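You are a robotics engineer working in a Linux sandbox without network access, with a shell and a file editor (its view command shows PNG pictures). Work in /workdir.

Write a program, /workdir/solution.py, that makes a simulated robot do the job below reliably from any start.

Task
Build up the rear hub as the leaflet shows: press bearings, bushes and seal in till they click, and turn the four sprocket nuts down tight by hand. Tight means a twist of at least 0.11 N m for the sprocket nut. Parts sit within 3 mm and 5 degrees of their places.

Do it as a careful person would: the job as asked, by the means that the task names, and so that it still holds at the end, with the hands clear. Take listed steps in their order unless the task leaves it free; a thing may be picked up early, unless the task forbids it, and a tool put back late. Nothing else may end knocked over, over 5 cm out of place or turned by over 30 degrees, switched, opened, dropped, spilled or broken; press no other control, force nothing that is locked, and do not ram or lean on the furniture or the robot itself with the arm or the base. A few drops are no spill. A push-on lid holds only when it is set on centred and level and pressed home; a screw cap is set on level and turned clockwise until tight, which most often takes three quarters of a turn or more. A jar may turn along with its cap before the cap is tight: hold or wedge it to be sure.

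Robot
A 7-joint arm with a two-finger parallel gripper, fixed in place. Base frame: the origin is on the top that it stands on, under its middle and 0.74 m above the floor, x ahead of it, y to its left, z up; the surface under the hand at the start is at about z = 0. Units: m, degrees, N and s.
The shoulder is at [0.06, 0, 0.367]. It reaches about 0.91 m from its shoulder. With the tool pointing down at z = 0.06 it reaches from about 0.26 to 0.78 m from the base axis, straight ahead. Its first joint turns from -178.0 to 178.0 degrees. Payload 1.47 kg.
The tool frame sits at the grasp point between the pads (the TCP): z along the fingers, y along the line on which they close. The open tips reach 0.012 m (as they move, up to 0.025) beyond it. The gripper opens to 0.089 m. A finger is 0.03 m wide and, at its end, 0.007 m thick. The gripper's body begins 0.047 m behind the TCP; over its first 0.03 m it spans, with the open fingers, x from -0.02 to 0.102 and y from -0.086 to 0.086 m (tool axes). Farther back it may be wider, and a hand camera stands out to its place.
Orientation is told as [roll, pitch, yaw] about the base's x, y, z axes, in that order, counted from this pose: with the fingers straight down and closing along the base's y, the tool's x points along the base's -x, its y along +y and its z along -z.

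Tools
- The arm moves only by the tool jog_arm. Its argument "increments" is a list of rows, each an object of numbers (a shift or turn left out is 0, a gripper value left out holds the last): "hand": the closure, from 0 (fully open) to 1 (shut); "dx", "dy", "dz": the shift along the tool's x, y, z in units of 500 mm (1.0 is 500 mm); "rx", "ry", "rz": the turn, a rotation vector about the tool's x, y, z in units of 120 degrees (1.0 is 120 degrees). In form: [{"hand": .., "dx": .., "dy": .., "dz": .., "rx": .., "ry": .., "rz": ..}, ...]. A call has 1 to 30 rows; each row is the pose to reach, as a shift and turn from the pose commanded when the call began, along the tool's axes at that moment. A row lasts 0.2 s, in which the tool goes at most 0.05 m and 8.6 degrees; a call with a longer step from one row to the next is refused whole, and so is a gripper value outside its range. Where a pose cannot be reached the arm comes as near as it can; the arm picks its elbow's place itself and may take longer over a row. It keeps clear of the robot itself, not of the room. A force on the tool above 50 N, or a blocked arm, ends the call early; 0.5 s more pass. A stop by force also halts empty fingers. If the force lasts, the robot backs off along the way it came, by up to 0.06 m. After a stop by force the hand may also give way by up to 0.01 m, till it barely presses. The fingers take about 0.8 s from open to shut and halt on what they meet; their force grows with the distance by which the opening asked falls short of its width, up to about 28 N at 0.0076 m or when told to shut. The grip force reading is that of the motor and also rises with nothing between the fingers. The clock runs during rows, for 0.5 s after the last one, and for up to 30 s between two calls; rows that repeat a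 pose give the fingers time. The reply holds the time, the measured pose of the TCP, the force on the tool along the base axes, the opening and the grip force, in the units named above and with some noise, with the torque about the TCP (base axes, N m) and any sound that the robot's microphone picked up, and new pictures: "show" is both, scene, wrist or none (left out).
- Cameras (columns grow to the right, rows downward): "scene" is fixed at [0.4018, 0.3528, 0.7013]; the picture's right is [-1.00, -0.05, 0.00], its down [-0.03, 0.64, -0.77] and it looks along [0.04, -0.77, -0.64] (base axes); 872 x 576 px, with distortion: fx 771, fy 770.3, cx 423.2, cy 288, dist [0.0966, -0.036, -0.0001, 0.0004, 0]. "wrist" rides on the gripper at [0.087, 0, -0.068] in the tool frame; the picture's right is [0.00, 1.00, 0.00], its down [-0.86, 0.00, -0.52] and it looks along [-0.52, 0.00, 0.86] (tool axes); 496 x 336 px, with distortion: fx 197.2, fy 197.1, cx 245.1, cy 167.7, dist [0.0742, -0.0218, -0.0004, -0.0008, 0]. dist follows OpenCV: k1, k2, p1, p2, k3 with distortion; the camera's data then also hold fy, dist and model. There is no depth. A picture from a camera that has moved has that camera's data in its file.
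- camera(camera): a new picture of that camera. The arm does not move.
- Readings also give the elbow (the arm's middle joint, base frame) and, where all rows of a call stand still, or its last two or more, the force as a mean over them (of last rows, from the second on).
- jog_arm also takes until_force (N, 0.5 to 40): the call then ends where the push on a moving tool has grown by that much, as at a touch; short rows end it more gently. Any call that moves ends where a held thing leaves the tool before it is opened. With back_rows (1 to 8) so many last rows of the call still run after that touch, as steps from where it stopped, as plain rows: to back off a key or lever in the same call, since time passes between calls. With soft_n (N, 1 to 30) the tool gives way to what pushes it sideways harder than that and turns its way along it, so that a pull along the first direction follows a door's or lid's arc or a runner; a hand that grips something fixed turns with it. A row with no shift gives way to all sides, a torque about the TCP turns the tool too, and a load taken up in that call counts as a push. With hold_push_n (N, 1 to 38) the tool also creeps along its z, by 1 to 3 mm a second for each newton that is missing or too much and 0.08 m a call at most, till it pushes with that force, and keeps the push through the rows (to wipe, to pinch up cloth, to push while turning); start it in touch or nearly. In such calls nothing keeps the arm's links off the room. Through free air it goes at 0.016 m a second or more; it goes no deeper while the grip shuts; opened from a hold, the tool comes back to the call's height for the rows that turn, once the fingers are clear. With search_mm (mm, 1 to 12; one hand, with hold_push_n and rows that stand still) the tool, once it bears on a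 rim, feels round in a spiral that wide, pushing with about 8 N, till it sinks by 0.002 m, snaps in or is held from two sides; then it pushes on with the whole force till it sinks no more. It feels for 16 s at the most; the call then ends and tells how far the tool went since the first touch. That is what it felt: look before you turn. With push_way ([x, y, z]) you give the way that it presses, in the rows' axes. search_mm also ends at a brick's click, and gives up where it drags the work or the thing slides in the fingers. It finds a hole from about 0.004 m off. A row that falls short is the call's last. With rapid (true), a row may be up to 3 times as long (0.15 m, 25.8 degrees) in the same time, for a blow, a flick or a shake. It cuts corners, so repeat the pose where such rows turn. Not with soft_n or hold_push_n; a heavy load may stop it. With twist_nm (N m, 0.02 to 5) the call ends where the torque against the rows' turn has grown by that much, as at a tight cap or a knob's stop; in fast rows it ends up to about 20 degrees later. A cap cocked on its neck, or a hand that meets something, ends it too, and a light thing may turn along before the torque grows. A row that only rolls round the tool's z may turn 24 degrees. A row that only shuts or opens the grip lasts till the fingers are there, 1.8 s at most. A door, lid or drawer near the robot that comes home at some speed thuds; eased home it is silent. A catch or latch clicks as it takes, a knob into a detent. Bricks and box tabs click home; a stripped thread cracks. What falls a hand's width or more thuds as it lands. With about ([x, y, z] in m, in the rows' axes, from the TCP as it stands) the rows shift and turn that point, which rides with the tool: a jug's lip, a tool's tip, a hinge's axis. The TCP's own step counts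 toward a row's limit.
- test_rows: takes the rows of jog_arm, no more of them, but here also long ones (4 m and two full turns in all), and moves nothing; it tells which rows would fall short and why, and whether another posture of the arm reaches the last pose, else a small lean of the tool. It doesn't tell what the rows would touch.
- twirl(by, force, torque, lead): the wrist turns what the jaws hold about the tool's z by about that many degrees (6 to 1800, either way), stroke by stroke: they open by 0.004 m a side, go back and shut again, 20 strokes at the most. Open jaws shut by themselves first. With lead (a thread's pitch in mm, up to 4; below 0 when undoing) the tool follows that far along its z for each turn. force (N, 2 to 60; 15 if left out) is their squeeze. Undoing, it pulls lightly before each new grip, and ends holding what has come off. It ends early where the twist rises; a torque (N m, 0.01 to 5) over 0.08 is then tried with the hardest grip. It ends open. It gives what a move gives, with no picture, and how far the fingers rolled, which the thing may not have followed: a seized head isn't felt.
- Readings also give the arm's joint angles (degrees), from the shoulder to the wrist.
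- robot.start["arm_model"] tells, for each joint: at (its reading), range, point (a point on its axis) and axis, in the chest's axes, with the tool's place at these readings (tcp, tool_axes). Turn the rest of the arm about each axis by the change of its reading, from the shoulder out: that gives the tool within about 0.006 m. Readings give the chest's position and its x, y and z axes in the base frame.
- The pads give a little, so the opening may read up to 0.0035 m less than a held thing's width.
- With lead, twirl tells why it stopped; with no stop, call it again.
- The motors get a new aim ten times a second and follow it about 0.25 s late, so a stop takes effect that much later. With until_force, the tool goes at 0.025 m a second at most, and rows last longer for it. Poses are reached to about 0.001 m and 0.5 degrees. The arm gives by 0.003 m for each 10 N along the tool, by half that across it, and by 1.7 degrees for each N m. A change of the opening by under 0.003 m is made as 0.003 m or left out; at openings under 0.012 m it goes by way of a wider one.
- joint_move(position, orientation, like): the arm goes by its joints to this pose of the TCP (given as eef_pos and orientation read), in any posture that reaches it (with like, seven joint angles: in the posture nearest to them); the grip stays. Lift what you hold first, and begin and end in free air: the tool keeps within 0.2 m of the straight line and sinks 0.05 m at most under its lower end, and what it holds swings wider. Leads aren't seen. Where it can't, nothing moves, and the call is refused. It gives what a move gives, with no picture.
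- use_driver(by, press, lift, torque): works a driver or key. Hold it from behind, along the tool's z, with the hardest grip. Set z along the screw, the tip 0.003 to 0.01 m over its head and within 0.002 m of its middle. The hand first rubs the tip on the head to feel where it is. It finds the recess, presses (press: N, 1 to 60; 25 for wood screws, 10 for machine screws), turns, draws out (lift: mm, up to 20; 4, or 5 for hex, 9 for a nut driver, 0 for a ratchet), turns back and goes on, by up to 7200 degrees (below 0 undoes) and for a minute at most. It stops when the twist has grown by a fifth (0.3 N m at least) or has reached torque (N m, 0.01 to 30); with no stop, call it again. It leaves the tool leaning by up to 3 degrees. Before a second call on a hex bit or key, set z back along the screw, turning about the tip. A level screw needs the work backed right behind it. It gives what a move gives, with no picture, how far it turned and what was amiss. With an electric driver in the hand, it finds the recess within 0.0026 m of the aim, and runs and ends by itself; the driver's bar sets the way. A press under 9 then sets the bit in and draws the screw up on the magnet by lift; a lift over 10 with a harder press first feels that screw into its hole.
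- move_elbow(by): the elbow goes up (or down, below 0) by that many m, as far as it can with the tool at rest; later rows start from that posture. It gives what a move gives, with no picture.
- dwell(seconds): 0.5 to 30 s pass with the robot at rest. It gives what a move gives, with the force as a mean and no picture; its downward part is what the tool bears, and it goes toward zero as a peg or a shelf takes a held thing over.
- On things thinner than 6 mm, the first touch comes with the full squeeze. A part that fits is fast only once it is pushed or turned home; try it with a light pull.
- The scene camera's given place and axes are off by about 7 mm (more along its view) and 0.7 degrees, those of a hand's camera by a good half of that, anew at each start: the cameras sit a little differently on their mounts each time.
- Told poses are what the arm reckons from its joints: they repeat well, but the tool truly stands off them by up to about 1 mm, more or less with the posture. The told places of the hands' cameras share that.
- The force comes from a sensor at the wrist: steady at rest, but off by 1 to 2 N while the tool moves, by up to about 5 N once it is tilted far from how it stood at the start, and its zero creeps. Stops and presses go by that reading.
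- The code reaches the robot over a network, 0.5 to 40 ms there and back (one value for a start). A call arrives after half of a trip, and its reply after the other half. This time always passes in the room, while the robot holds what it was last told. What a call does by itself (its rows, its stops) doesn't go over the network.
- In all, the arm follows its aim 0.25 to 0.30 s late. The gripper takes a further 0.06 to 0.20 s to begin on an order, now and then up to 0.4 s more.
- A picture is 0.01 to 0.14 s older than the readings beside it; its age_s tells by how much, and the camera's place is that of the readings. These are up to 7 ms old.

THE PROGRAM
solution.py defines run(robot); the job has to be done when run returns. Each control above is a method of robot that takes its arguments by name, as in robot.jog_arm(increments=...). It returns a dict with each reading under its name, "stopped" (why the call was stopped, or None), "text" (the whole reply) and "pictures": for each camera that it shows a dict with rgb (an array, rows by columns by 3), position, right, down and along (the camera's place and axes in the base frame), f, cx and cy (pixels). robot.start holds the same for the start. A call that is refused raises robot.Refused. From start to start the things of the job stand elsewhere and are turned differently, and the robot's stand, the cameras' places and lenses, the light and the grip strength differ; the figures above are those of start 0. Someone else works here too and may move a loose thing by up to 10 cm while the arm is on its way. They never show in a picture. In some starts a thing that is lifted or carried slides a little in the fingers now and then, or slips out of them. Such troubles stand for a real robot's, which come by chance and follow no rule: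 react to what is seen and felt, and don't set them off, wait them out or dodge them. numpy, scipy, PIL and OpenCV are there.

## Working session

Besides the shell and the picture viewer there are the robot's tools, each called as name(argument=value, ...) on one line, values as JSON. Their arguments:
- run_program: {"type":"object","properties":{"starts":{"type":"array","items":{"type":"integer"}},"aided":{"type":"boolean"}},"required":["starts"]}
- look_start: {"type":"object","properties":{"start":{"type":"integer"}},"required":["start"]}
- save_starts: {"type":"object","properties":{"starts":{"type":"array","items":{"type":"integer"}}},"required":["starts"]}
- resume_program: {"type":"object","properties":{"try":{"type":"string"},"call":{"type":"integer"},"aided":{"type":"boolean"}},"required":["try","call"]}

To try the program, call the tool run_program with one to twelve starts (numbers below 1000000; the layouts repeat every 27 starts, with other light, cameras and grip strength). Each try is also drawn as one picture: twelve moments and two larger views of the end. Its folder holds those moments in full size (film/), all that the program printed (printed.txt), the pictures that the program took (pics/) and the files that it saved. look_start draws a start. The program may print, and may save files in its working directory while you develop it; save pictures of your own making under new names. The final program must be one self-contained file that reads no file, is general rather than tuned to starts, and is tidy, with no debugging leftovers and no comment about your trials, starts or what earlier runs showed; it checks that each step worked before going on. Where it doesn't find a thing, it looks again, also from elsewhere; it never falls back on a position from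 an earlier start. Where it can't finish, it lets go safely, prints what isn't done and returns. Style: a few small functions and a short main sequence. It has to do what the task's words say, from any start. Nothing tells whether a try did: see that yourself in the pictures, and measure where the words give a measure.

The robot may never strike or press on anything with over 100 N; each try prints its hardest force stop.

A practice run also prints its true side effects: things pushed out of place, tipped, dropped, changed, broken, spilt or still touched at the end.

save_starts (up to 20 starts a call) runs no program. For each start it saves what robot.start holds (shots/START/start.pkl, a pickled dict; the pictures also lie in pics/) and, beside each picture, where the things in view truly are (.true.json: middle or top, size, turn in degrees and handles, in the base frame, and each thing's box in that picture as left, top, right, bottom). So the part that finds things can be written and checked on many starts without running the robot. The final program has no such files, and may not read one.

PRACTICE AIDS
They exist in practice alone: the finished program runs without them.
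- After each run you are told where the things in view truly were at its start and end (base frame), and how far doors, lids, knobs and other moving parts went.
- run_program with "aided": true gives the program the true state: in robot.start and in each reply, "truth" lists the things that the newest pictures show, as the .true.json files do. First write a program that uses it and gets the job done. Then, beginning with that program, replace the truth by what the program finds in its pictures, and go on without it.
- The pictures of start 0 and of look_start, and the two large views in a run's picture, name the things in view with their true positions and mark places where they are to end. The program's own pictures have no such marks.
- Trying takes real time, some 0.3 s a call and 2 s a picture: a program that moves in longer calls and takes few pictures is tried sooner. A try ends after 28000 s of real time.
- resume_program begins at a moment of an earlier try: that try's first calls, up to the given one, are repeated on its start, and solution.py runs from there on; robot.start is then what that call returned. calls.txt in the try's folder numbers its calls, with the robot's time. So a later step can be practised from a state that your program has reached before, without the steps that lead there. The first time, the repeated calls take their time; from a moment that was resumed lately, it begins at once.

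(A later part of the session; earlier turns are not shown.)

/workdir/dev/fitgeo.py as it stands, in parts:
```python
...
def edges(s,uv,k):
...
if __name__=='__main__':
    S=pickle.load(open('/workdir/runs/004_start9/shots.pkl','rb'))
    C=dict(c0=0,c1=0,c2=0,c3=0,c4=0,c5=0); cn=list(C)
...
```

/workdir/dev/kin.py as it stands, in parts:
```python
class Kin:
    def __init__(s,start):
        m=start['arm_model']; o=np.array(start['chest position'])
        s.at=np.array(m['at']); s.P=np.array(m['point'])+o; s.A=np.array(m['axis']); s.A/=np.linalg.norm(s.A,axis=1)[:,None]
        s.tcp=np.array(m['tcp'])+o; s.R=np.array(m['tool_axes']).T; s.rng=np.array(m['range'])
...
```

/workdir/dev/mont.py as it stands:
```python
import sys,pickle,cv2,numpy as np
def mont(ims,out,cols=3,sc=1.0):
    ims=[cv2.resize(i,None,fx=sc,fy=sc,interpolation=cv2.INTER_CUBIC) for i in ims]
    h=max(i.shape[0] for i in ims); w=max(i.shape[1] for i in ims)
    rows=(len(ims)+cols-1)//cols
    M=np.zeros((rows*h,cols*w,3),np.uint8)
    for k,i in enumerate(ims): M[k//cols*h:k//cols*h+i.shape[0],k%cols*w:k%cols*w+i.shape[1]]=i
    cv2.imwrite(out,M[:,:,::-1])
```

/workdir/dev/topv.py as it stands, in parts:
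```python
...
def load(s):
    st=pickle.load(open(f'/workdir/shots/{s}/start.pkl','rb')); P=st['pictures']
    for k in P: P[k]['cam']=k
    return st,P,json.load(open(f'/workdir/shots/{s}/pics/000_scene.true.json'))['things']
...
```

```bash
cd /workdir/src; cat > 00_head.py <<'E'
"""Builds up the rear hub in the order of the leaflet.

The scene camera finds the parts board; the wrist camera, calibrated on the
hub, finds every part just before it is taken. Parts that lie, lean or stand
out of upright reach are first stood on a free spot of the board. Lengths are
in metres, angles in degrees, places in the base frame.
"""
from collections import namedtuple
from itertools import product

import cv2
import numpy as np
from scipy.ndimage import map_coordinates
from scipy.optimize import least_squares
from scipy.spatial.transform import Rotation

X, Y, Z = np.eye(3)
MM = 0.001

BOARD_HALF = np.array([0.325, 0.16])
BOARD_TOP = 0.018

# A small part: a ring with its sizes, its look, and how much of it the fingers cover.
Kind = namedtuple('Kind', 'name radius bore height look hold')
TUBE = Kind('spacer tube', 0.011, 0.0085, 0.050, 'black', 0.012)
ORANGE = Kind('orange bearing', 0.020, 0.0085, 0.012, 'orange', 0.007)
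BUSH = Kind('drive bush', 0.0123, 0.005, 0.020, 'black', 0.010)
BLUE = Kind('blue bearing', 0.0235, 0.010, 0.014, 'blue', 0.006)
SEAL = Kind('dust seal', 0.0235, 0.014, 0.008, 'brown', 0.004)
NUT = Kind('sprocket nut', 0.0092, 0.0045, 0.011, 'steel', 0.0055)
COLLAR = Kind('axle collar', 0.014, 0.0085, 0.024, 'steel', 0.010)
KIT = {TUBE: 1, ORANGE: 1, BUSH: 4, BLUE: 1, SEAL: 1, NUT: 4, COLLAR: 1}

POCKET_CIRCLE = 0.043
STUD_CIRCLE = 0.052


class Trouble(Exception):
    """A step that cannot be finished."""


E
cat > 10_geometry.py <<'E'
# ---------------------------------------------------------------- geometry

def unit(v):
    return v / np.linalg.norm(v, axis=-1, keepdims=True)


def turn(axis, angle):
    return Rotation.from_rotvec(np.multiply(axis, angle), degrees=True).as_matrix()


def heading(angle):
    a = np.radians(angle)
    return np.stack([np.cos(a), np.sin(a), 0 * a], -1)


def bearing(v):
    return np.degrees(np.arctan2(v[1], v[0]))


def wrap(angle, period=360):
    return (angle + period / 2) % period - period / 2


def at_height(p, z):
    return np.array([p[0], p[1], z])


def gap(p, q):
    """Distance on the level."""
    return np.linalg.norm(np.asarray(p)[..., :2] - np.asarray(q)[..., :2], axis=-1)


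def grid(*axes):
    return np.stack(np.meshgrid(*axes, indexing='ij'), -1).reshape(-1, len(axes))


def steps(reach, step):
    return np.arange(-round(reach / step), round(reach / step) + 1) * step


class Frame:
    """A place on the table with a turn about the vertical."""

    def __init__(self, x, y, yaw):
        self.origin, self.yaw = np.array([x, y, 0.0]), yaw
        self.axes = turn(Z, yaw)

    def world(self, local):
        return np.asarray(local) @ self.axes.T + self.origin

    def local(self, world):
        return (np.asarray(world) - self.origin) @ self.axes

    def corner(self, index, radius, z):
        """One of four places on a circle, such as a pocket or a stud."""
        return self.world(radius * heading(45 + 90 * index) + z * Z)


def off_board(board, points):
    """Level distance from the board's outline, below 0 over the board."""
    return (np.abs(board.local(points)[..., :2]) - BOARD_HALF).max(-1)


def floor_under(board, points):
    return np.where(off_board(board, points) < 0, BOARD_TOP, 0.0)


# An outline is an array of points on edges, with a second array a little further along them.

def circles(*specs):
    """Level circles, each given as (radius, z) or, four times round, as (radius, z, pitch radius)."""
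    rings = []
    for radius, z, *pitch in specs:
        angles = np.linspace(0, 360, int(12 + 900 * radius), endpoint=False)
        ring = radius * heading(np.stack([angles, angles + 1])) + z * Z
        rings += [ring + pitch[0] * heading(45 + 90 * i) for i in range(4)] if pitch else [ring]
    return np.concatenate(rings, 1)


def board_outline():
    corners = np.c_[BOARD_HALF * [[1, 1], [-1, 1], [-1, -1], [1, -1]], [BOARD_TOP] * 4]
    share = np.linspace(0.02, 0.98, 40)[:, None] + np.array([0, 0.002])[:, None, None]
    return np.concatenate([a + share * (b - a) for a, b in zip(corners, np.roll(corners, -1, 0))], 1)


def hub_outline():
    return circles((0.0261, 0.093), (0.0212, 0.093), (0.0629, 0.0912), (0.0598, 0.0912),
                   (0.0168, 0.093, POCKET_CIRCLE), (0.0135, 0.093, POCKET_CIRCLE))


def carrier_outline(flange):
    return circles((0.064, flange), (0.029, flange + 0.011), (0.0243, flange + 0.011),
                   (0.004, flange + 0.019, STUD_CIRCLE))


def sprocket_outline(top):
    return circles((0.0297, top), (0.0053, top, STUD_CIRCLE))


E
cat > 20_view.py <<'E'
# ---------------------------------------------------------------- pictures

def sample(image, pixels, order=1):
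    """The picture's values at pixels given as column + i * row; 0 outside it."""
    return map_coordinates(image, [pixels.imag, pixels.real], order=order, prefilter=False)


class View:
    """A picture and the camera that took it."""

    def __init__(self, picture, mount=np.zeros(6)):
        self.rgb = np.asarray(picture['rgb'], np.float32)
        self.lens = np.array([[picture['f'], 0, picture['cx']],
                              [0, picture.get('fy', picture['f']), picture['cy']], [0, 0, 1]])
        self.dist = np.array(picture.get('dist', np.zeros(5)), float)
        axes = np.c_[picture['right'], picture['down'], picture['along']]
        self.told = np.array(picture['position']), Rotation.from_matrix(axes).as_matrix()
        self.remount(mount)
        self.tone = np.sqrt(self.rgb + 4)
        smooth = cv2.GaussianBlur(self.tone, (0, 0), 0.6)
        slope = np.gradient(smooth, axis=1) + 1j * np.gradient(smooth, axis=0)
        self.edges = (slope ** 2).sum(2) / ((np.abs(slope) ** 2).sum(2) + 0.35 ** 2)

    def remount(self, mount):
        """Corrects the told place by a shift (mm) and a turn in the camera's axes."""
        place, axes = self.told
        self.place, self.axes = place + axes @ mount[:3] * MM, axes @ turn(mount[3:], 1)

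    def project(self, points):
        p = (points - self.place) @ self.axes
        ray = (p[..., 0] + 1j * p[..., 1]) / np.maximum(p[..., 2], 0.01)
        square = np.minimum(ray.real ** 2 + ray.imag ** 2, 3)
        ray = ray * (1 + square * (self.dist[0] + square * self.dist[1]))
        (fx, _, cx), (_, fy, cy) = self.lens[:2]
        return cx + fx * ray.real + 1j * (cy + fy * ray.imag)

    def inside(self, pixels, margin=0):
        rows, columns = self.rgb.shape[:2]
        return ((np.abs(pixels.real - (columns - 1) / 2) < columns / 2 - margin)
                & (np.abs(pixels.imag - (rows - 1) / 2) < rows / 2 - margin))

    def colours(self, points):
        pixels = self.project(points)
        return np.stack([sample(self.rgb[..., c], pixels) for c in range(3)], -1)

    def edge_match(self, pixels, along):
        """How well the picture's edges run through these pixels in these directions, -1 to 1."""
        return -(sample(self.edges, pixels) * np.conj(along) / (along + 1e-9)).real

    def nearest_edges(self, outline, reach):
        """The strongest edge within reach (pixels) of each point: its pixel, the normal, and if found."""
        pixels, ahead = self.project(outline)
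        normal = 1j * (ahead - pixels) / np.abs(ahead - pixels + 1e-9)
        offsets = steps(reach + 0.75, 0.25)
        across = pixels[:, None] + normal[:, None] * offsets
        profile = np.stack([sample(self.tone[..., c], across, 3) for c in range(3)], -1)
        contrast = np.linalg.norm(profile[:, 4:] - profile[:, :-4], axis=2)
        peak = contrast.argmax(1)
        inner = np.clip(peak, 1, contrast.shape[1] - 2)
        a, b, c = (contrast[np.arange(len(peak)), inner + i] for i in (-1, 0, 1))
        shift = offsets[inner + 2] + 0.125 * (a - c) / (a - 2 * b + c - 1e-9)
        return pixels + shift * normal, normal, (peak == inner) & (b > 0.25) & self.inside(pixels, reach + 3)


def outline_match(views, outline, poses):
    """The mean edge match of an outline for each pose (x, y, yaw)."""
    scores = np.zeros(len(poses))
    for yaw in np.unique(poses[:, 2]):
        chosen = np.flatnonzero(poses[:, 2] == yaw)
        for batch in np.array_split(chosen, len(chosen) // 1000 + 1):
            points = (outline @ turn(Z, yaw).T)[:, None] + (poses[batch] * [1, 1, 0])[:, None]
            for view in views:
                pixels, ahead = view.project(points)
                scores[batch] += view.edge_match(pixels, ahead - pixels).mean(1) / len(views)
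    return scores


def snap_outline(views, outline, frame, mount=None, reaches=(2.5, 1.5, 1.2)):
    """Fits an outline's frame to the edges. Given a camera mount, fits and returns that as well."""
    def misfit(x):
        points, errors = Frame(*x[:2] * MM, x[2]).world(outline[0]), [x[3:] * 0.02]
        for view, (edge, normal, found) in zip(views, seen):
            if mount is not None:
                view.remount(x[3:])
            errors.append(((view.project(points) - edge) * np.conj(normal)).real[found])
        return np.concatenate(errors + [(x[:3] - first[:3]) * 0.02])

    x = first = np.r_[frame.origin[:2] / MM, frame.yaw, [] if mount is None else mount]
    for reach in reaches:
        seen = [view.nearest_edges(frame.world(outline), reach) for view in views]
        x = least_squares(misfit, x, loss='cauchy', f_scale=0.4, xtol=1e-6).x
        misfit(x)
        frame = Frame(*x[:2] * MM, x[2])
    return frame if mount is None else (frame, x[3:])


def find_outline(views, outline, centre, reach, yaws=steps(45, 5)[1:]):
    """Searches round a centre for a thing with fourfold symmetry; gives its frame and the match."""
    spots = grid(steps(reach, 0.002), steps(reach, 0.002), [0]) + at_height(centre, 0)
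    radial = np.abs(np.linalg.norm(outline[..., :2], axis=2).T @ [1, -1]) < 1e-9
    spots = spots[np.argsort(-outline_match(views, outline[:, radial][:, ::2], spots))[:40]]
    poses = np.concatenate([spots + [0, 0, yaw] for yaw in yaws])
    frame = snap_outline(views, outline, Frame(*poses[outline_match(views, outline, poses).argmax()]))
    return frame, outline_match(views, outline, np.array([[*frame.origin[:2], frame.yaw]]))[0]


def find_board(view):
    """The board in the scene picture, with x toward the carrier and y toward the leaflet."""
    cell, axis = 0.005, steps(1.2, 0.005)
    rgb = view.colours(grid(axis, axis, [BOARD_TOP])).reshape(len(axis), len(axis), 3) + 4
    red, blue = np.log(rgb[..., 0] / rgb[..., 1]), np.log(rgb[..., 2] / rgb[..., 1])
    wood = ((red > 0.04) & (red + blue < 0.15) & (blue < -0.17) & (blue > -0.7)).astype(np.float32)
    green = (red < -0.12).astype(np.float32)
    best = []
    for yaw in range(0, 180, 2):
        spin = cv2.getRotationMatrix2D((len(axis) // 2,) * 2, -yaw, 1)
        woods, greens = (cv2.warpAffine(image, spin, wood.shape) for image in (wood, green))
        size = tuple(int(n) for n in 2 * BOARD_HALF[::-1] // cell // 2 * 2 + 1)
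        score = (cv2.boxFilter(woods - 2 * greens, -1, size, normalize=False)
                 + cv2.boxFilter(greens, -1, (size[0] + 12, size[1] + 12), normalize=False))
        i, j = np.unravel_index(score.argmax(), score.shape)
        best.append((score.max() / np.prod(size), *(turn(Z, yaw) @ [axis[i], axis[j], 0])[:2], yaw))
    score, x, y, yaw = max(best)
    if score < 0.35:
        return None

    def covered(board):
        patch = grid(steps(0.04, 0.01), steps(0.04, 0.01), [0])
        big_parts = np.concatenate([patch + place for place in
                                    ([-0.21, 0.05, 0.038], [0, 0.05, 0.08], [0.22, 0.07, 0.05])])
        rgb = view.colours(board.world(big_parts)) + 4
        red, blue = np.log(rgb[:, 0] / rgb[:, 1]), np.log(rgb[:, 2] / rgb[:, 1])
        return np.mean((blue > -0.17) | (blue < -0.6))

    return max(Frame(x, y, yaw), Frame(x, y, yaw + 180), key=covered)


E
cat > /workdir/dev/build.sh <<'E'
#!/bin/bash
cat /workdir/src/[0-9]*.py > /workdir/dev/sol.py
E
chmod +x /workdir/dev/build.sh; /workdir/dev/build.sh
cat > /workdir/dev/t_board.py <<'E'
import sys; sys.path.insert(0,'/workdir/dev')
from sol import *
import pickle,json,time
for k in range(40):
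    st=pickle.load(open(f'/workdir/shots/{k}/start.pkl','rb')); T=json.load(open(f'/workdir/shots/{k}/pics/000_scene.true.json'))['things']
    t=time.time(); b=find_board(View(st['pictures']['scene']))
    g=lambda n:[t for t in T if n in t['name']][0]
    if b is None: print(k,None); continue
    print(k,round(time.time()-t,2),wrap(b.yaw-g('gold')['yaw']),[b.local(g(n)['centre'])[:2].round(3).tolist() for n in('rear hub','gold','sprocket carrier')])
E
cd /workdir/dev; python t_board.py
```

```text
0 0.5 -1.0 [[0.034, 0.084], [-0.191, 0.039], [0.243, 0.074]]
1 0.46 -1.0 [[0.002, 0.042], [-0.213, 0.037], [0.221, 0.072]]
2 0.44 -89.0 [[-0.592, -0.9], [-0.596, -1.115], [-0.613, -0.68]]
3 0.52 -23.0 [[-1.736, -0.035], [-1.934, -0.119], [-1.543, 0.074]]
4 0.42 1.0 [[0.001, 0.053], [-0.214, 0.057], [0.221, 0.075]]
5 0.36 0.0 [[-0.003, 0.051], [-0.218, 0.049], [0.217, 0.078]]
6 0.49 -1.0 [[0.032, 0.05], [-0.183, 0.046], [0.252, 0.079]]
7 0.52 -1.0 [[0.034, 0.098], [-0.22, 0.056], [0.214, 0.089]]
8 0.51 0.0 [[-0.003, 0.04], [-0.218, 0.039], [0.217, 0.068]]
9 0.44 15.0 [[-0.15, 0.579], [-0.35, 0.6], [0.076, 0.512]]
10 0.48 1.0 [[-0.018, 0.073], [-0.218, 0.038], [0.217, 0.056]]
11 0.43 1.0 [[-0.01, 0.05], [-0.225, 0.054], [0.21, 0.073]]
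12 0.46 -1.0 [[-0.033, 0.115], [-0.225, 0.074], [0.209, 0.109]]
13 0.46 0.0 [[0.053, 0.098], [-0.214, 0.053], [0.221, 0.079]]
14 0.43 0.0 [[-0.018, 0.101], [-0.21, 0.056], [0.225, 0.081]]
15 None
16 0.43 0.0 [[0.032, 0.065], [-0.239, 0.034], [0.196, 0.061]]
17 0.48 1.0 [[0.001, 0.037], [-0.214, 0.041], [0.221, 0.058]]
18 0.42 1.0 [[0.03, 0.045], [-0.184, 0.049], [0.251, 0.066]]
19 0.47 -1.0 [[-0.008, 0.06], [-0.223, 0.056], [0.212, 0.089]]
20 0.4 0.0 [[-0.022, 0.082], [-0.22, 0.051], [0.215, 0.076]]
21 0.43 1.0 [[0.03, 0.072], [-0.213, 0.038], [0.223, 0.052]]
22 0.46 0.0 [[-0.02, 0.055], [-0.212, 0.045], [0.223, 0.067]]
23 0.48 0.0 [[-0.014, 0.104], [-0.222, 0.06], [0.213, 0.087]]
24 0.38 -1.0 [[0.018, 0.095], [-0.228, 0.048], [0.207, 0.078]]
25 0.43 -1.0 [[-0.014, 0.043], [-0.229, 0.041], [0.205, 0.07]]
26 0.45 0.0 [[0.028, 0.066], [-0.238, 0.041], [0.197, 0.065]]
27 0.4 1.0 [[0.025, 0.098], [-0.201, 0.061], [0.234, 0.08]]
28 0.46 -179.0 [[-0.004, -0.04], [0.211, -0.042], [-0.224, -0.062]]
29 0.46 1.0 [[0.005, 0.042], [-0.21, 0.046], [0.225, 0.063]]
30 0.47 -1.0 [[-0.008, 0.063], [-0.223, 0.06], [0.212, 0.092]]
31 0.46 -1.0 [[0.004, 0.059], [-0.211, 0.055], [0.223, 0.088]]
32 0.4 0.0 [[-0.003, 0.041], [-0.218, 0.039], [0.217, 0.068]]
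33 0.36 1.0 [[-0.007, 0.043], [-0.222, 0.046], [0.213, 0.063]]
34 0.46 -135.0 [[0.193, -0.844], [0.399, -0.998], [0.074, -0.708]]
35 0.49 0.0 [[-0.053, 0.06], [-0.268, 0.059], [0.167, 0.088]]
36 0.44 165.0 [[0.75, -0.354], [0.934, -0.273], [0.521, -0.409]]
37 0.44 -1.0 [[-0.003, 0.093], [-0.202, 0.051], [0.232, 0.085]]
38 0.46 -1.0 [[0.005, 0.053], [-0.211, 0.049], [0.224, 0.083]]
39 0.47 1.0 [[-0.037, 0.067], [-0.23, 0.032], [0.205, 0.053]]
```

```bash
cd /workdir/dev; cat > /tmp/a.py <<'E'
import sys; sys.path.insert(0,'/workdir/dev')
from sol import *
import pickle,json,time
from mont import mont
ims=[]
for k in range(40):
    st=pickle.load(open(f'/workdir/shots/{k}/start.pkl','rb')); T=json.load(open(f'/workdir/shots/{k}/pics/000_scene.true.json'))['things']
    g=lambda n:[t for t in T if n in t['name']][0]
    s,c=np.array(g('gold')['centre']),np.array(g('sprocket carrier')['centre'])
    b=Frame(*((s+c)/2-0.06*heading(g('gold')['yaw']+90))[:2],g('gold')['yaw'])
    v=View(st['pictures']['scene'])
    def ch(P):
        rgb=v.colours(b.world(P))+4; rgb=rgb[rgb.min(1)>4]
        return np.median(np.log(rgb[:,[0,2]]/rgb[:,[1]]),0) if len(rgb) else np.zeros(2)
    w=ch(grid(steps(.25,.01),steps(.05,.01)-.08,[.018])); fl=ch(grid(steps(.25,.01),steps(.05,.01)-.4,[.018]))
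    rgb=v.rgb.reshape(-1,3)+4; L=np.log(rgb[:,[0,2]]/rgb[:,[1]]); gr=np.median(L[L[:,0]<np.percentile(L[:,0],5)+.08],0)
    print(k,gr.round(2),(w-gr).round(2),(fl-gr).round(2))
    if k<12:
        im=v.colours(b.world(grid(steps(.3,.002)[::-1],steps(.45,.002),[.018])[:,[1,0,2]])).reshape(301,451,3).astype(np.uint8).copy()
        cv2.rectangle(im,(225-162,150-80),(225+162,150+80),(255,0,0),1); ims.append(im)
mont(ims,'/workdir/v/a.png',4)
E
python /tmp/a.py
```

```text
0 [-0.25 -0.15] [ 0.34 -0.04] [0.26 0.08]
1 [-0.22 -0.2 ] [ 0.32 -0.04] [0.25 0.09]
2 [-0.27 -0.13] [ 0.33 -0.05] [0.26 0.07]
3 [-0.22 -0.22] [ 0.33 -0.05] [0.26 0.07]
4 [-0.22 -0.19] [ 0.34 -0.04] [0.26 0.07]
5 [-0.26 -0.13] [ 0.34 -0.04] [0.26 0.08]
6 [-0.2  -0.15] [ 0.33 -0.04] [0.25 0.07]
7 [-0.2  -0.18] [ 0.33 -0.04] [0.26 0.06]
8 [-0.23 -0.14] [ 0.33 -0.05] [0.26 0.08]
9 [-0.15 -0.25] [ 0.33 -0.04] [0.26 0.06]
10 [-0.28 -0.16] [ 0.34 -0.04] [0.26 0.08]
11 [-0.23 -0.16] [ 0.34 -0.05] [0.26 0.07]
12 [-0.24 -0.17] [ 0.33 -0.03] [0.26 0.07]
13 [-0.26 -0.13] [ 0.34 -0.05] [0.26 0.07]
14 [-0.21 -0.21] [ 0.33 -0.04] [0.26 0.07]
15 [-0.33 -0.1 ] [ 0.34 -0.05] [0.26 0.05]
16 [-0.23 -0.22] [ 0.33 -0.03] [0.26 0.07]
17 [-0.2  -0.24] [ 0.33 -0.04] [0.25 0.08]
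18 [-0.25 -0.15] [ 0.34 -0.05] [0.27 0.07]
19 [-0.18 -0.18] [ 0.33 -0.04] [0.26 0.08]
20 [-0.24 -0.14] [ 0.32 -0.04] [0.26 0.07]
21 [-0.24 -0.18] [ 0.31 -0.04] [0.24 0.08]
22 [-0.23 -0.22] [ 0.33 -0.04] [0.25 0.08]
23 [-0.27 -0.13] [ 0.34 -0.04] [0.27 0.07]
24 [-0.22 -0.18] [ 0.33 -0.05] [0.27 0.07]
25 [-0.29 -0.13] [ 0.34 -0.04] [0.27 0.07]
26 [-0.21 -0.15] [ 0.34 -0.04] [0.27 0.07]
27 [-0.19 -0.18] [ 0.33 -0.04] [0.27 0.07]
28 [-0.28 -0.1 ] [ 0.34 -0.05] [0.26 0.07]
29 [-0.2  -0.24] [ 0.33 -0.04] [0.26 0.07]
30 [-0.25 -0.19] [ 0.32 -0.04] [0.25 0.08]
31 [-0.22 -0.22] [ 0.33 -0.03] [0.26 0.09]
32 [-0.22 -0.18] [ 0.33 -0.03] [0.26 0.09]
33 [-0.22 -0.23] [ 0.33 -0.04] [0.26 0.08]
34 [-0.25 -0.1 ] [ 0.34 -0.04] [0.26 0.07]
35 [-0.19 -0.23] [ 0.33 -0.04] [0.25 0.08]
36 [-0.16 -0.24] [ 0.33 -0.04] [0.26 0.06]
37 [-0.24 -0.18] [ 0.34 -0.04] [0.26 0.07]
38 [-0.22 -0.19] [ 0.33 -0.04] [0.26 0.07]
39 [-0.21 -0.16] [ 0.33 -0.04] [0.25 0.08]
```

View /workdir/v/a.png

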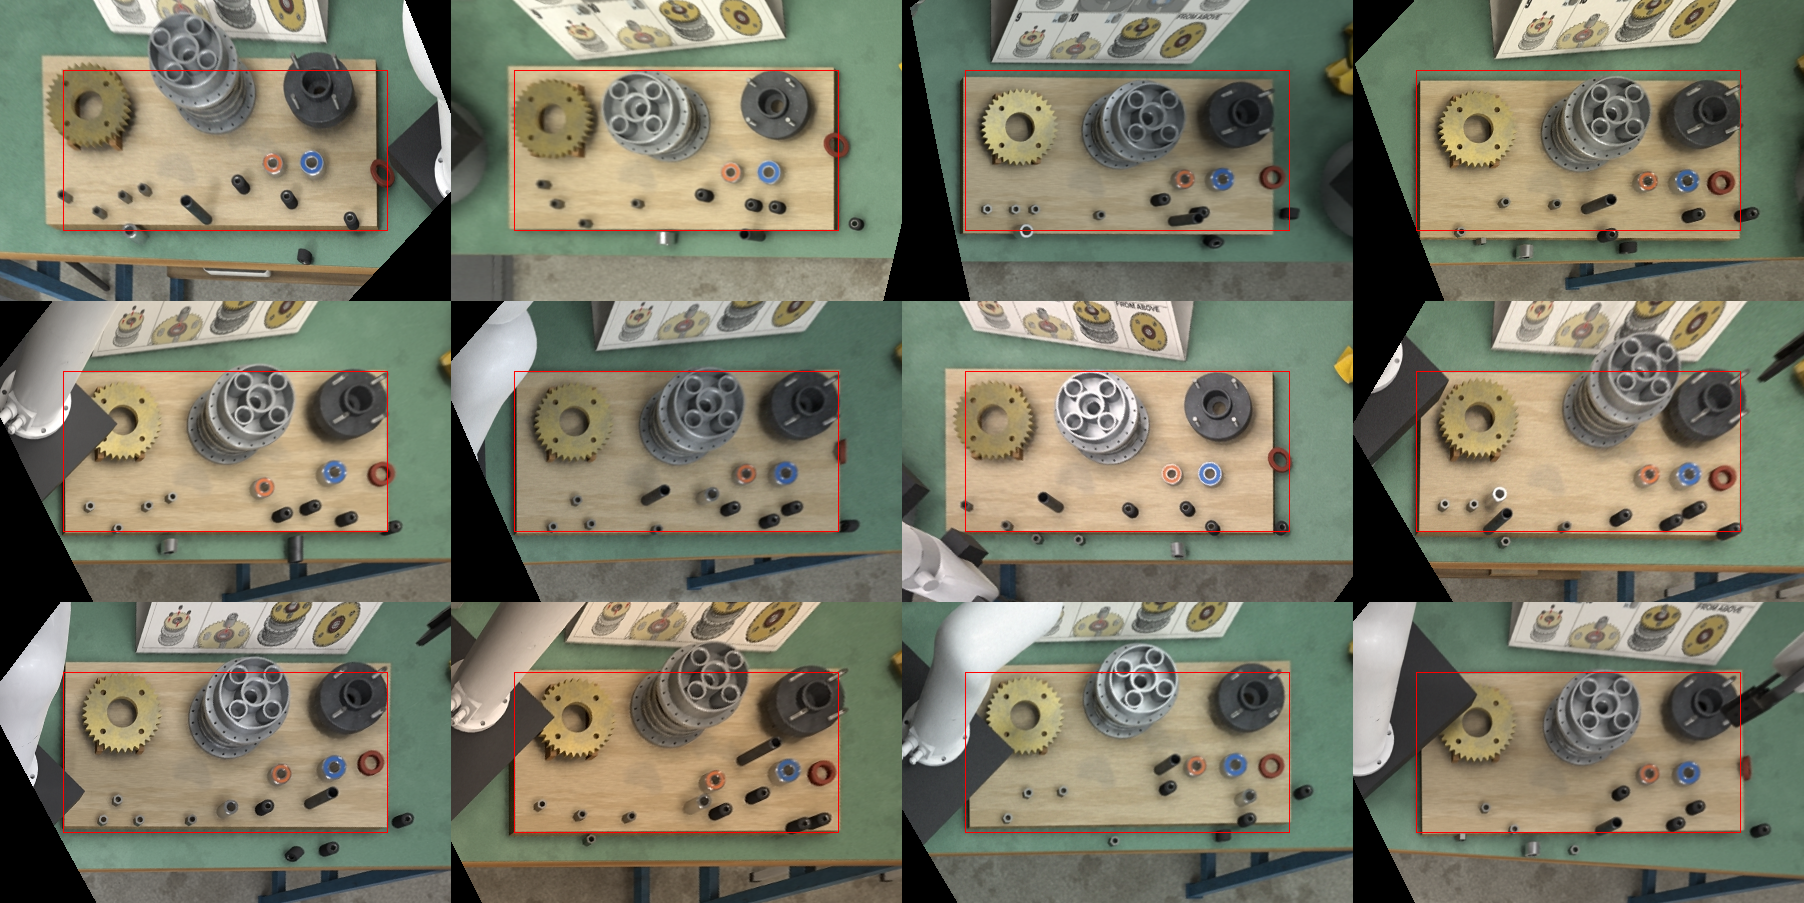

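```bash
cd /workdir/src; python - <<'E'
s=open('20_view.py').read()
i=s.index('def find_board(view):')
s=s[:i]+'''def tint(rgb):
    """Redness and blueness, which do not change with the amount of light."""
    return np.log((rgb[..., ::2] + 4) / (rgb[..., 1:2] + 4))


def find_board(view):
    """The board in the scene picture, with x toward the carrier and y toward the leaflet."""
    tints = tint(view.rgb).reshape(-1, 2)
    table = np.median(tints[tints[:, 0] < np.percentile(tints[:, 0], 5) + 0.08], 0)

    def wood_and_table(points):
        red, blue = np.moveaxis(tint(view.colours(points)) - table, -1, 0)
        return (red > 0.2) & (np.abs(red - blue - 0.41) < 0.12), np.hypot(red, blue) < 0.12

    cell, axis = 0.005, steps(1.1, 0.005)
    spots = grid(axis, axis, [BOARD_TOP]).reshape(len(axis), len(axis), 3)
    masks = np.float32(wood_and_table(spots))
    size = tuple(int(n) for n in 2 * BOARD_HALF[::-1] // cell // 2 * 2 + 1)
    fits = []
    for yaw in range(0, 180, 2):
        spin = cv2.getRotationMatrix2D((len(axis) // 2,) * 2, -yaw, 1)
        wood, green = (cv2.warpAffine(mask, spin, mask.shape) for mask in masks)
        score = (cv2.boxFilter(wood - 2 * green, -1, size, normalize=False)
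                 + cv2.boxFilter(green, -1, (size[0] + 12, size[1] + 12), normalize=False))
        score[gap(spots, 0 * Z) > 0.75] = 0
        best = np.unravel_index(score.argmax(), score.shape)
        fits.append((score.max() / np.prod(size), *(turn(Z, yaw) @ spots[best])[:2], yaw))
    score, x, y, yaw = max(fits)
    back_row = grid(steps(0.28, 0.01), steps(0.04, 0.01) + 0.06, [0.05])
    either_way = Frame(x, y, yaw), Frame(x, y, yaw + 180)
    return min(either_way, key=lambda b: wood_and_table(b.world(back_row))[0].mean()) if score > 0.45 else None


'''
s=s.replace("if score > 0.45 else None","if print(round(score,2),[round(wood_and_table(b.world(back_row))[0].mean(),2) for b in either_way],end=' ') or score > 0.45 else None")
open('20_view.py','w').write(s)
E
cd ../dev; ./build.sh; python t_board.py | sed 's/np.float64//g'; sed -i 's/if print(round(score,2).*end=. .) or score/if score/' ../src/20_view.py; tail -4 ../src/20_view.py
```

```text
0.88 [(0.38), (0.9)] 0 1.01 -1.0 [[0.039, 0.079], [-0.186, 0.034], [0.248, 0.069]]
0.92 [(0.88), (0.31)] 1 1.0 -1.0 [[0.007, 0.042], [-0.208, 0.037], [0.226, 0.072]]
0.96 [(0.74), (1.0)] 2 0.99 -89.0 [[-0.592, -0.9], [-0.596, -1.115], [-0.613, -0.68]]
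0.89 [(0.83), (0.37)] 3 0.86 1.0 [[-0.005, 0.068], [-0.22, 0.072], [0.216, 0.089]]
0.85 [(0.86), (0.36)] 4 0.81 1.0 [[0.001, 0.048], [-0.214, 0.052], [0.221, 0.07]]
0.92 [(0.85), (0.36)] 5 0.84 0.0 [[-0.003, 0.051], [-0.218, 0.049], [0.217, 0.078]]
0.96 [(0.88), (0.39)] 6 0.97 -1.0 [[0.032, 0.05], [-0.183, 0.046], [0.252, 0.079]]
0.87 [(0.86), (0.39)] 7 1.09 -1.0 [[0.034, 0.098], [-0.22, 0.056], [0.214, 0.089]]
0.88 [(0.87), (0.38)] 8 0.99 0.0 [[-0.003, 0.04], [-0.218, 0.039], [0.217, 0.068]]
0.85 [(0.84), (0.37)] 9 1.15 -1.0 [[-0.022, 0.08], [-0.221, 0.046], [0.213, 0.078]]
0.87 [(0.87), (0.47)] 10 0.89 1.0 [[-0.018, 0.073], [-0.218, 0.038], [0.217, 0.056]]
0.86 [(0.37), (0.9)] 11 0.94 1.0 [[-0.01, 0.05], [-0.225, 0.054], [0.21, 0.073]]
0.9 [(0.45), (0.87)] 12 0.98 -1.0 [[-0.033, 0.115], [-0.225, 0.074], [0.209, 0.109]]
0.87 [(0.92), (0.39)] 13 0.94 0.0 [[0.053, 0.098], [-0.214, 0.053], [0.221, 0.079]]
0.91 [(0.38), (0.86)] 14 0.97 0.0 [[-0.018, 0.096], [-0.21, 0.051], [0.225, 0.076]]
0.77 [(0.86), (0.35)] 15 0.93 -1.0 [[-0.01, 0.085], [-0.254, 0.053], [0.18, 0.082]]
0.92 [(0.89), (0.44)] 16 0.98 0.0 [[0.032, 0.065], [-0.239, 0.034], [0.196, 0.061]]
0.92 [(0.84), (0.39)] 17 0.94 1.0 [[0.001, 0.037], [-0.214, 0.041], [0.221, 0.058]]
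0.92 [(0.89), (0.35)] 18 0.93 1.0 [[0.03, 0.045], [-0.184, 0.049], [0.251, 0.066]]
0.9 [(0.83), (0.32)] 19 0.97 -1.0 [[-0.008, 0.06], [-0.223, 0.056], [0.212, 0.089]]
0.88 [(0.3), (0.85)] 20 0.99 0.0 [[-0.027, 0.082], [-0.225, 0.051], [0.21, 0.076]]
0.92 [(0.86), (0.34)] 21 0.95 1.0 [[0.03, 0.072], [-0.213, 0.038], [0.223, 0.052]]
0.92 [(0.91), (0.42)] 22 0.96 0.0 [[-0.02, 0.055], [-0.212, 0.045], [0.223, 0.067]]
0.9 [(0.4), (0.9)] 23 0.93 0.0 [[-0.014, 0.104], [-0.222, 0.06], [0.213, 0.087]]
0.87 [(0.89), (0.4)] 24 0.93 -1.0 [[0.018, 0.095], [-0.228, 0.048], [0.207, 0.078]]
0.82 [(0.32), (0.83)] 25 0.93 -1.0 [[-0.014, 0.043], [-0.229, 0.041], [0.205, 0.07]]
0.86 [(0.86), (0.3)] 26 0.93 -2.0 [[0.026, 0.062], [-0.239, 0.027], [0.195, 0.067]]
0.92 [(0.38), (0.89)] 27 0.89 1.0 [[0.025, 0.093], [-0.201, 0.056], [0.234, 0.075]]
0.9 [(0.86), (0.28)] 28 0.94 1.0 [[0.004, 0.04], [-0.211, 0.042], [0.224, 0.062]]
0.87 [(0.37), (0.82)] 29 0.88 -1.0 [[0.001, 0.038], [-0.214, 0.034], [0.22, 0.066]]
0.93 [(0.44), (0.83)] 30 0.92 -1.0 [[-0.008, 0.063], [-0.223, 0.06], [0.212, 0.092]]
0.9 [(0.88), (0.33)] 31 0.93 1.0 [[0.001, 0.058], [-0.214, 0.062], [0.221, 0.08]]
0.95 [(0.87), (0.36)] 32 0.89 0.0 [[-0.003, 0.041], [-0.218, 0.039], [0.217, 0.068]]
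0.95 [(0.91), (0.44)] 33 0.89 1.0 [[-0.007, 0.043], [-0.222, 0.046], [0.213, 0.063]]
0.83 [(0.85), (0.31)] 34 0.92 1.0 [[0.03, 0.079], [-0.225, 0.046], [0.21, 0.064]]
0.82 [(0.83), (0.28)] 35 0.88 0.0 [[-0.053, 0.06], [-0.268, 0.059], [0.167, 0.088]]
0.87 [(0.83), (0.43)] 36 0.9 -1.0 [[-0.012, 0.095], [-0.211, 0.061], [0.223, 0.093]]
0.87 [(0.86), (0.35)] 37 0.85 -1.0 [[0.002, 0.088], [-0.197, 0.046], [0.237, 0.08]]
0.84 [(0.32), (0.82)] 38 0.8 -1.0 [[0.005, 0.053], [-0.211, 0.049], [0.224, 0.083]]
0.92 [(0.34), (0.92)] 39 0.79 1.0 [[-0.037, 0.067], [-0.23, 0.032], [0.205, 0.053]]
    either_way = Frame(x, y, yaw), Frame(x, y, yaw + 180)
    return min(either_way, key=lambda b: wood_and_table(b.world(back_row))[0].mean()) if score > 0.45 else None
```

```bash
cd /workdir/src; python - <<'E'
s=open('20_view.py').read()
a=s.index("        score = (cv2.boxFilter(wood - 2 * green")
b=s.index("    score, x, y, yaw = max(fits)")
s=s[:a]+'''        score = cv2.blur(wood - green, size) * (cv2.blur(green, (size[0] + 12, size[1] + 12))
                                                - cv2.blur(green, size)).clip(0)
        best = np.unravel_index(score.argmax(), score.shape)
        fits.append((score.max(), *(turn(Z, yaw) @ spots[best])[:2], yaw))
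'''+s[b:]
s=s.replace("score > 0.45","score > 0.04")
open('20_view.py','w').write(s)
E
cd ../dev; ./build.sh; sed -i "s/    score, x, y, yaw = max(fits)/    score, x, y, yaw = max(fits); print(round(score,3),end=' ')/" sol.py; python t_board.py | cut -c1-50 | paste - - 
```

```text
0.094 0 0.37 -1.0 [[0.039, 0.084], [-0.186, 0.039]	0.128 1 0.33 -1.0 [[0.007, 0.042], [-0.208, 0.037]
0.114 2 0.32 -1.0 [[0.006, 0.063], [-0.209, 0.059]	0.124 3 0.33 1.0 [[-0.005, 0.068], [-0.22, 0.072],
0.102 4 0.32 1.0 [[-0.004, 0.048], [-0.219, 0.052]	0.126 5 0.3 0.0 [[-0.003, 0.051], [-0.218, 0.049],
0.132 6 0.31 -1.0 [[0.032, 0.05], [-0.183, 0.046],	0.106 7 0.3 -1.0 [[0.034, 0.098], [-0.22, 0.056], 
0.106 8 0.33 0.0 [[-0.008, 0.04], [-0.223, 0.039],	0.098 9 0.33 1.0 [[-0.019, 0.079], [-0.219, 0.051]
0.103 10 0.33 1.0 [[-0.018, 0.073], [-0.218, 0.038	0.106 11 0.33 1.0 [[-0.01, 0.05], [-0.225, 0.054],
0.121 12 0.32 -1.0 [[-0.033, 0.115], [-0.225, 0.07	0.106 13 0.33 0.0 [[0.053, 0.098], [-0.214, 0.053]
0.117 14 0.32 0.0 [[-0.018, 0.101], [-0.21, 0.056]	0.063 15 0.33 -1.0 [[-0.035, 0.085], [-0.279, 0.05
0.113 16 0.29 0.0 [[0.032, 0.065], [-0.239, 0.034]	0.129 17 0.28 1.0 [[-0.004, 0.037], [-0.219, 0.041
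0.129 18 0.29 1.0 [[0.03, 0.045], [-0.184, 0.049],	0.128 19 0.34 -1.0 [[-0.008, 0.06], [-0.223, 0.056
0.119 20 0.34 0.0 [[-0.027, 0.082], [-0.225, 0.051	0.129 21 0.38 1.0 [[0.03, 0.072], [-0.213, 0.038],
0.126 22 0.33 0.0 [[-0.02, 0.055], [-0.212, 0.045]	0.114 23 0.34 0.0 [[-0.014, 0.104], [-0.222, 0.06]
0.102 24 0.3 -1.0 [[0.018, 0.095], [-0.228, 0.048]	0.092 25 0.29 -1.0 [[-0.014, 0.043], [-0.229, 0.04
0.108 26 0.25 0.0 [[0.028, 0.066], [-0.238, 0.041]	0.122 27 0.26 1.0 [[0.025, 0.098], [-0.201, 0.061]
0.125 28 0.3 1.0 [[0.004, 0.04], [-0.211, 0.042], 	0.106 29 0.27 -1.0 [[0.001, 0.043], [-0.214, 0.039
0.132 30 0.29 -1.0 [[-0.008, 0.063], [-0.223, 0.06	0.121 31 0.28 1.0 [[0.001, 0.058], [-0.214, 0.062]
0.142 32 0.28 0.0 [[-0.003, 0.041], [-0.218, 0.039	0.134 33 0.27 1.0 [[-0.007, 0.043], [-0.222, 0.046
0.1 34 0.29 1.0 [[0.03, 0.079], [-0.225, 0.046], [	0.103 35 0.27 0.0 [[-0.053, 0.06], [-0.268, 0.059]
0.109 36 0.28 -1.0 [[-0.012, 0.095], [-0.211, 0.06	0.098 37 0.3 -1.0 [[-0.003, 0.093], [-0.202, 0.051
0.098 38 0.28 -1.0 [[0.005, 0.053], [-0.211, 0.049	0.127 39 0.31 1.0 [[-0.037, 0.067], [-0.23, 0.032]
```

```bash
cd /workdir/src; python - <<'E'
s=open('20_view.py').read()
a=s.index("def snap_outline(")
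b=s.index("def tint(")
s=s[:a]+'''def fit_edges(views, outline, frames, reach, mount=None):
    """The one frame that best fits the edges found near each view's own frame.

    Given a camera mount, fits that as well and leaves the views remounted.
    """
    seen = [view.nearest_edges(frame.world(outline), reach) for view, frame in zip(views, frames)]
    first = np.r_[frames[0].origin[:2] / MM, frames[0].yaw, [] if mount is None else mount]

    def misfit(x):
        points, errors = Frame(*x[:2] * MM, x[2]).world(outline[0]), [(x - first) * 0.02]
        for view, (edge, normal, found) in zip(views, seen):
            if mount is not None:
                view.remount(x[3:])
            errors.append(((view.project(points) - edge) * np.conj(normal)).real[found])
        return np.concatenate(errors)

    x = least_squares(misfit, first, loss='soft_l1', f_scale=0.4, ftol=1e-4).x
    x = least_squares(misfit, x, loss='cauchy', f_scale=0.4, ftol=1e-5).x
    return Frame(*x[:2] * MM, x[2]), x[3:]


def find_outline(views, outline, centre, reach, yaws=steps(45, 5)[1:]):
    """Searches round a centre for a thing with fourfold symmetry; gives the match and its frame."""
    spots = grid(steps(reach, 0.002), steps(reach, 0.002), [0]) + at_height(centre, 0)
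    round_middle = np.abs(gap(outline[0], Z) - gap(outline[1], Z)) < 1e-9
    spots = spots[np.argsort(-outline_match(views, outline[:, round_middle][:, ::2], spots))[:40]]
    poses = np.concatenate([spots + [0, 0, yaw] for yaw in yaws])
    frame = Frame(*poses[outline_match(views, outline, poses).argmax()])
    for pixels in (2.5, 1.5, 1.2):
        frame, _ = fit_edges(views, outline, [frame] * len(views), pixels)
    return outline_match(views, outline, np.array([[*frame.origin[:2], frame.yaw]]))[0], frame


def find_hub_roughly(view, centre):
    """Finds the hub before the camera is calibrated; gives the match, its frame and a first mount."""
    trials = []
    for shift in steps(15, 5):
        mount = np.r_[Z * shift, 0, 0, 0]
        view.remount(mount)
        trials.append((*find_outline([view], hub_outline(), centre, 0.11), mount))
    return max(trials, key=lambda trial: trial[0])


def calibrate(views, hub, mount):
    """The wrist camera's mount and the hub's frame, from views of the hub from several sides."""
    frames = []
    for view in views:
        view.remount(mount)
        frames.append(find_outline([view], hub_outline(), hub.origin, 0.016, hub.yaw + steps(3, 3))[1])
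    for pixels in (2, 2, 1.5, 1.2):
        hub, mount = fit_edges(views, hub_outline(), frames, pixels, mount)
        frames = [hub] * len(views)
    return hub, mount


def fit_board(views, board):
    """Refines the board's frame by its edges in the wrist camera's views."""
    outline = board_outline()
    for reach_x, reach_y, step in ((0, 0.04, 0.002), (0.08, 0.002, 0.002), (0.004, 0.004, 0.001)):
        spots = board.world(grid(steps(reach_x, step), steps(reach_y, step), [0]))
        yaws = board.yaw + (steps(3, 0.5) if reach_y > 0.01 else steps(0.25, 0.25))
        poses = np.concatenate([spots + [0, 0, yaw] for yaw in yaws])
        board = Frame(*poses[outline_match(views, outline, poses).argmax()])
    for pixels in (2, 1.2):
        board, _ = fit_edges(views, outline, [board] * len(views), pixels)
    return board


'''+s[b:]
open('20_view.py','w').write(s)
E
cd ../dev; ./build.sh; cat > t_cal.py <<'E'
import sys; sys.path.insert(0,'/workdir/dev')
from sol import *
import pickle,json,time,glob
from mont import mont
out={}
for d in sorted(glob.glob('/workdir/runs/011_start*')+glob.glob('/workdir/runs/007_start*')):
    k=int(d.split('start')[1]); S=[s for s in pickle.load(open(d+'/shots.pkl','rb')) if s['cam']=='wrist']; T=S[0]['all']
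    st=pickle.load(open(f'/workdir/shots/{k}/start.pkl','rb'))
    g=lambda n:[t for t in T if n in t['name']][0]
    t=time.time(); b=find_board(View(st['pictures']['scene']))
    V=[View(s) for s in S if s['tag']=='hub']
    sc,hub,m=find_hub_roughly(V[0],b.world([0,.07,0])); t1=time.time()
    hub,m=calibrate(V,hub,m); t2=time.time()
    W=[View(s,m) for s in S if s['tag']=='survey']
    b2=fit_board(W+V,b); t3=time.time()
    r=[]
    for tag,n,o in (('carrier','sprocket carrier',carrier_outline(.048)),('sprocket','gold',sprocket_outline(.038))):
        v=[View(s,m) for s in S if s['tag']==tag]
        if v:
            s2,f=find_outline(v,o,b2.world([.22 if tag=='carrier' else -.21,.06,0]),0.11); r.append((round(s2,2),((f.origin-g(n)['centre'])[:2]*1e3).round(1).tolist(),round(wrap(f.yaw-g(n)['yaw'],90),1)))
    print(k,'%.2f'%sc,((hub.origin-g('rear hub')['centre'])[:2]*1e3).round(1),round(wrap(hub.yaw-g('rear hub')['yaw'],90),1),m.round(1),'board',(b.local(b2.origin)[:2]*1e3).round(),round(b2.yaw-b.yaw,1),str(r).replace('np.float64',''),'t %.1f %.1f %.1f %.1f'%(t1-t,t2-t1,t3-t2,time.time()-t3))
    out[k]=dict(dir=d,mount=m,hub=(*hub.origin[:2],hub.yaw),board=(*b2.origin[:2],b2.yaw))
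pickle.dump(out,open('/workdir/dev/cal.pkl','wb'))
E
python t_cal.py
```

```text
1 0.68 [ 0.7 -0.4] 0.7 [ 2.6  0.5  4.8 -0.9  0.4 -0.2] board [12. -8.] 1.5 [((0.85), [1.4, -0.2], (0.7)), ((0.82), [0.5, -0.3], (0.6))] t 1.9 0.2 0.2 0.2
2 0.69 [-0.  -0.6] -1.5 [ 4.   3.6  7.   0.3 -0.6  1.5] board [14. 12.] -0.5 [((0.71), [0.2, -0.6], (-1.6)), ((0.97), [0.5, -0.5], (-1.3))] t 1.8 0.2 0.2 0.2
3 0.72 [-0.8 -0.5] 0.3 [-2.4  4.1  1.9  0.   0.4 -0.7] board [-1. 19.] -0.9 [((0.7), [1.0, -0.1], (0.3)), ((0.95), [-1.0, -0.6], (0.2))] t 2.0 0.2 0.2 0.2
5 0.70 [ 0.3 -0.1] 0.3 [-2.1 -2.6 -3.8 -0.2  0.7 -0.1] board [4. 1.] 0.4 [((0.82), [0.2, -0.4], (0.3)), ((0.83), [0.2, 0.1], (0.2))] t 1.9 0.2 0.2 0.2
0 0.67 [ 1.2 -0.9] -0.7 [ 0.3 -0.6  3.4 -0.3 -0.5  0.7] board [25. -7.] 1.1 [((0.68), [0.6, -1.5], (-0.1)), ((0.96), [0.9, -0.6], (-0.0))] t 1.8 0.2 0.2 0.2
10 0.73 [0.4 0.1] -0.1 [-0.3  0.9 -6.7  0.2  0.2  0.7] board [ -8. -15.] -1.4 [((0.71), [1.1, -0.3], (-0.3))] t 1.8 0.2 0.2 0.2
11 0.70 [-0.7  0.4] 0.1 [ 1.6  0.6 -3.8  0.   0.4 -0.2] board [-17.   1.] -0.8 [((0.71), [0.1, 0.4], (0.1))] t 1.7 0.2 0.2 0.1
12 0.73 [-0.6  0.7] -0.3 [ 1.2  0.2 -0.3 -0.4 -0.2  0.2] board [-14.  31.] 1.4 [((0.74), [0.3, 1.5], (0.2)), ((0.88), [-0.6, 0.9], (0.2))] t 1.7 0.2 0.2 0.2
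13 0.73 [ 0.3 -0.6] 0.5 [-0.8  2.5  1.6 -0.5  0.4 -0.4] board [6. 2.] 0.7 [((0.66), [0.5, -0.2], (0.8))] t 1.8 0.2 0.2 0.2
17 0.72 [ 0.6 -0.5] 0.5 [  1.2   0.2 -11.   -0.    0.1  -0.7] board [ -1. -13.] -0.6 [((0.68), [0.9, -0.6], (0.6))] t 1.8 0.2 0.2 0.1
18 0.69 [0.  0.2] 0.1 [  2.6  -1.4 -13.2  -0.5   0.1   0.3] board [24. -5.] -0.9 [((0.73), [0.4, 0.4], (0.2)), ((0.82), [-0.3, 0.8], (0.0))] t 1.8 0.2 0.2 0.2
20 0.71 [ 0.8 -0.2] -0.3 [-2.9  3.2  6.3 -0.2  0.1  0.1] board [-5.  1.] 0.0 [((0.69), [0.7, -0.3], (0.1))] t 1.8 0.2 0.2 0.2
29 0.70 [-0.4 -0.3] 0.0 [-1.6  5.5  0.4 -0.2 -0.  -0.3] board [ 7. -6.] 0.9 [((0.7), [-0.3, -0.8], (0.2)), ((0.96), [-0.6, -0.5], (0.1))] t 1.9 0.2 0.2 0.2
4 0.74 [-0.8  0.3] -0.0 [ 1.2 -0.8 -0.7 -0.1  0.  -0.4] board [-0. -2.] -1.0 [((0.71), [-0.0, -0.7], (-0.0))] t 1.8 0.2 0.2 0.2
6 0.69 [-0.2 -0.5] -0.3 [ 0.2 -0.7 -0.9  0.3 -0.2  0.3] board [28.  0.] 0.8 [((0.71), [0.2, -0.4], (-0.5)), ((0.86), [-0.3, -0.4], (-0.3))] t 1.9 0.2 0.2 0.2
8 0.70 [-0.7  0.7] 0.7 [ 0.1 -3.3  1.7 -0.1  0.4 -0.5] board [ -6. -10.] 0.6 [((0.69), [-0.5, -0.2], (0.9)), ((0.83), [-1.2, 0.2], (0.7))] t 1.9 0.2 0.2 0.2
```

```bash
cd /workdir/dev; cat > data.py <<'E'
import sys; sys.path.insert(0,'/workdir/dev')
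from sol import *
import pickle,json,time,glob
from mont import mont
CAL=pickle.load(open('/workdir/dev/cal.pkl','rb'))
NAMES={'dark spacer tube':TUBE,'short axle collar':COLLAR,'orange wheel bearing':ORANGE,'rubber drive bush':BUSH,'blue carrier bearing':BLUE,'brown dust seal':SEAL,'sprocket nut':NUT}
def load(k):
    c=CAL[k]; S=[s for s in pickle.load(open(c['dir']+'/shots.pkl','rb')) if s['cam']=='wrist']
    return S,S[0]['all'],c['mount'],Frame(*c['board']),Frame(*c['hub'])
E
cat > /tmp/a.py <<'E'
import sys; sys.path.insert(0,'/workdir/dev')
from data import *
ims=[]
for k in CAL:
    S,T,m,b,hub=load(k)
    for s in S:
        if s['tag'].startswith('near'):
            v=View(s,m); name=s['tag'][5:]
            c=[(abs(v.project(np.array(t['centre']))-(248+168j)),i) for i,t in enumerate(T) if t['name']==name]; t=T[min(c)[1]]
            u=v.project(np.array(t['centre']))
            im=cv2.getRectSubPix(s['rgb'],(56,56),(u.real,u.imag)); im=cv2.resize(im,None,fx=2.5,fy=2.5,interpolation=cv2.INTER_CUBIC)
            cv2.putText(im,'%d %s %d'%(k,name.split()[-1],t['tilt']),(2,12),0,0.45,(255,255,0),1); ims.append(im)
print(len(ims)); mont(ims[:130],'/workdir/v/a.png',13)
E
python /tmp/a.py
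```

```text
102
```

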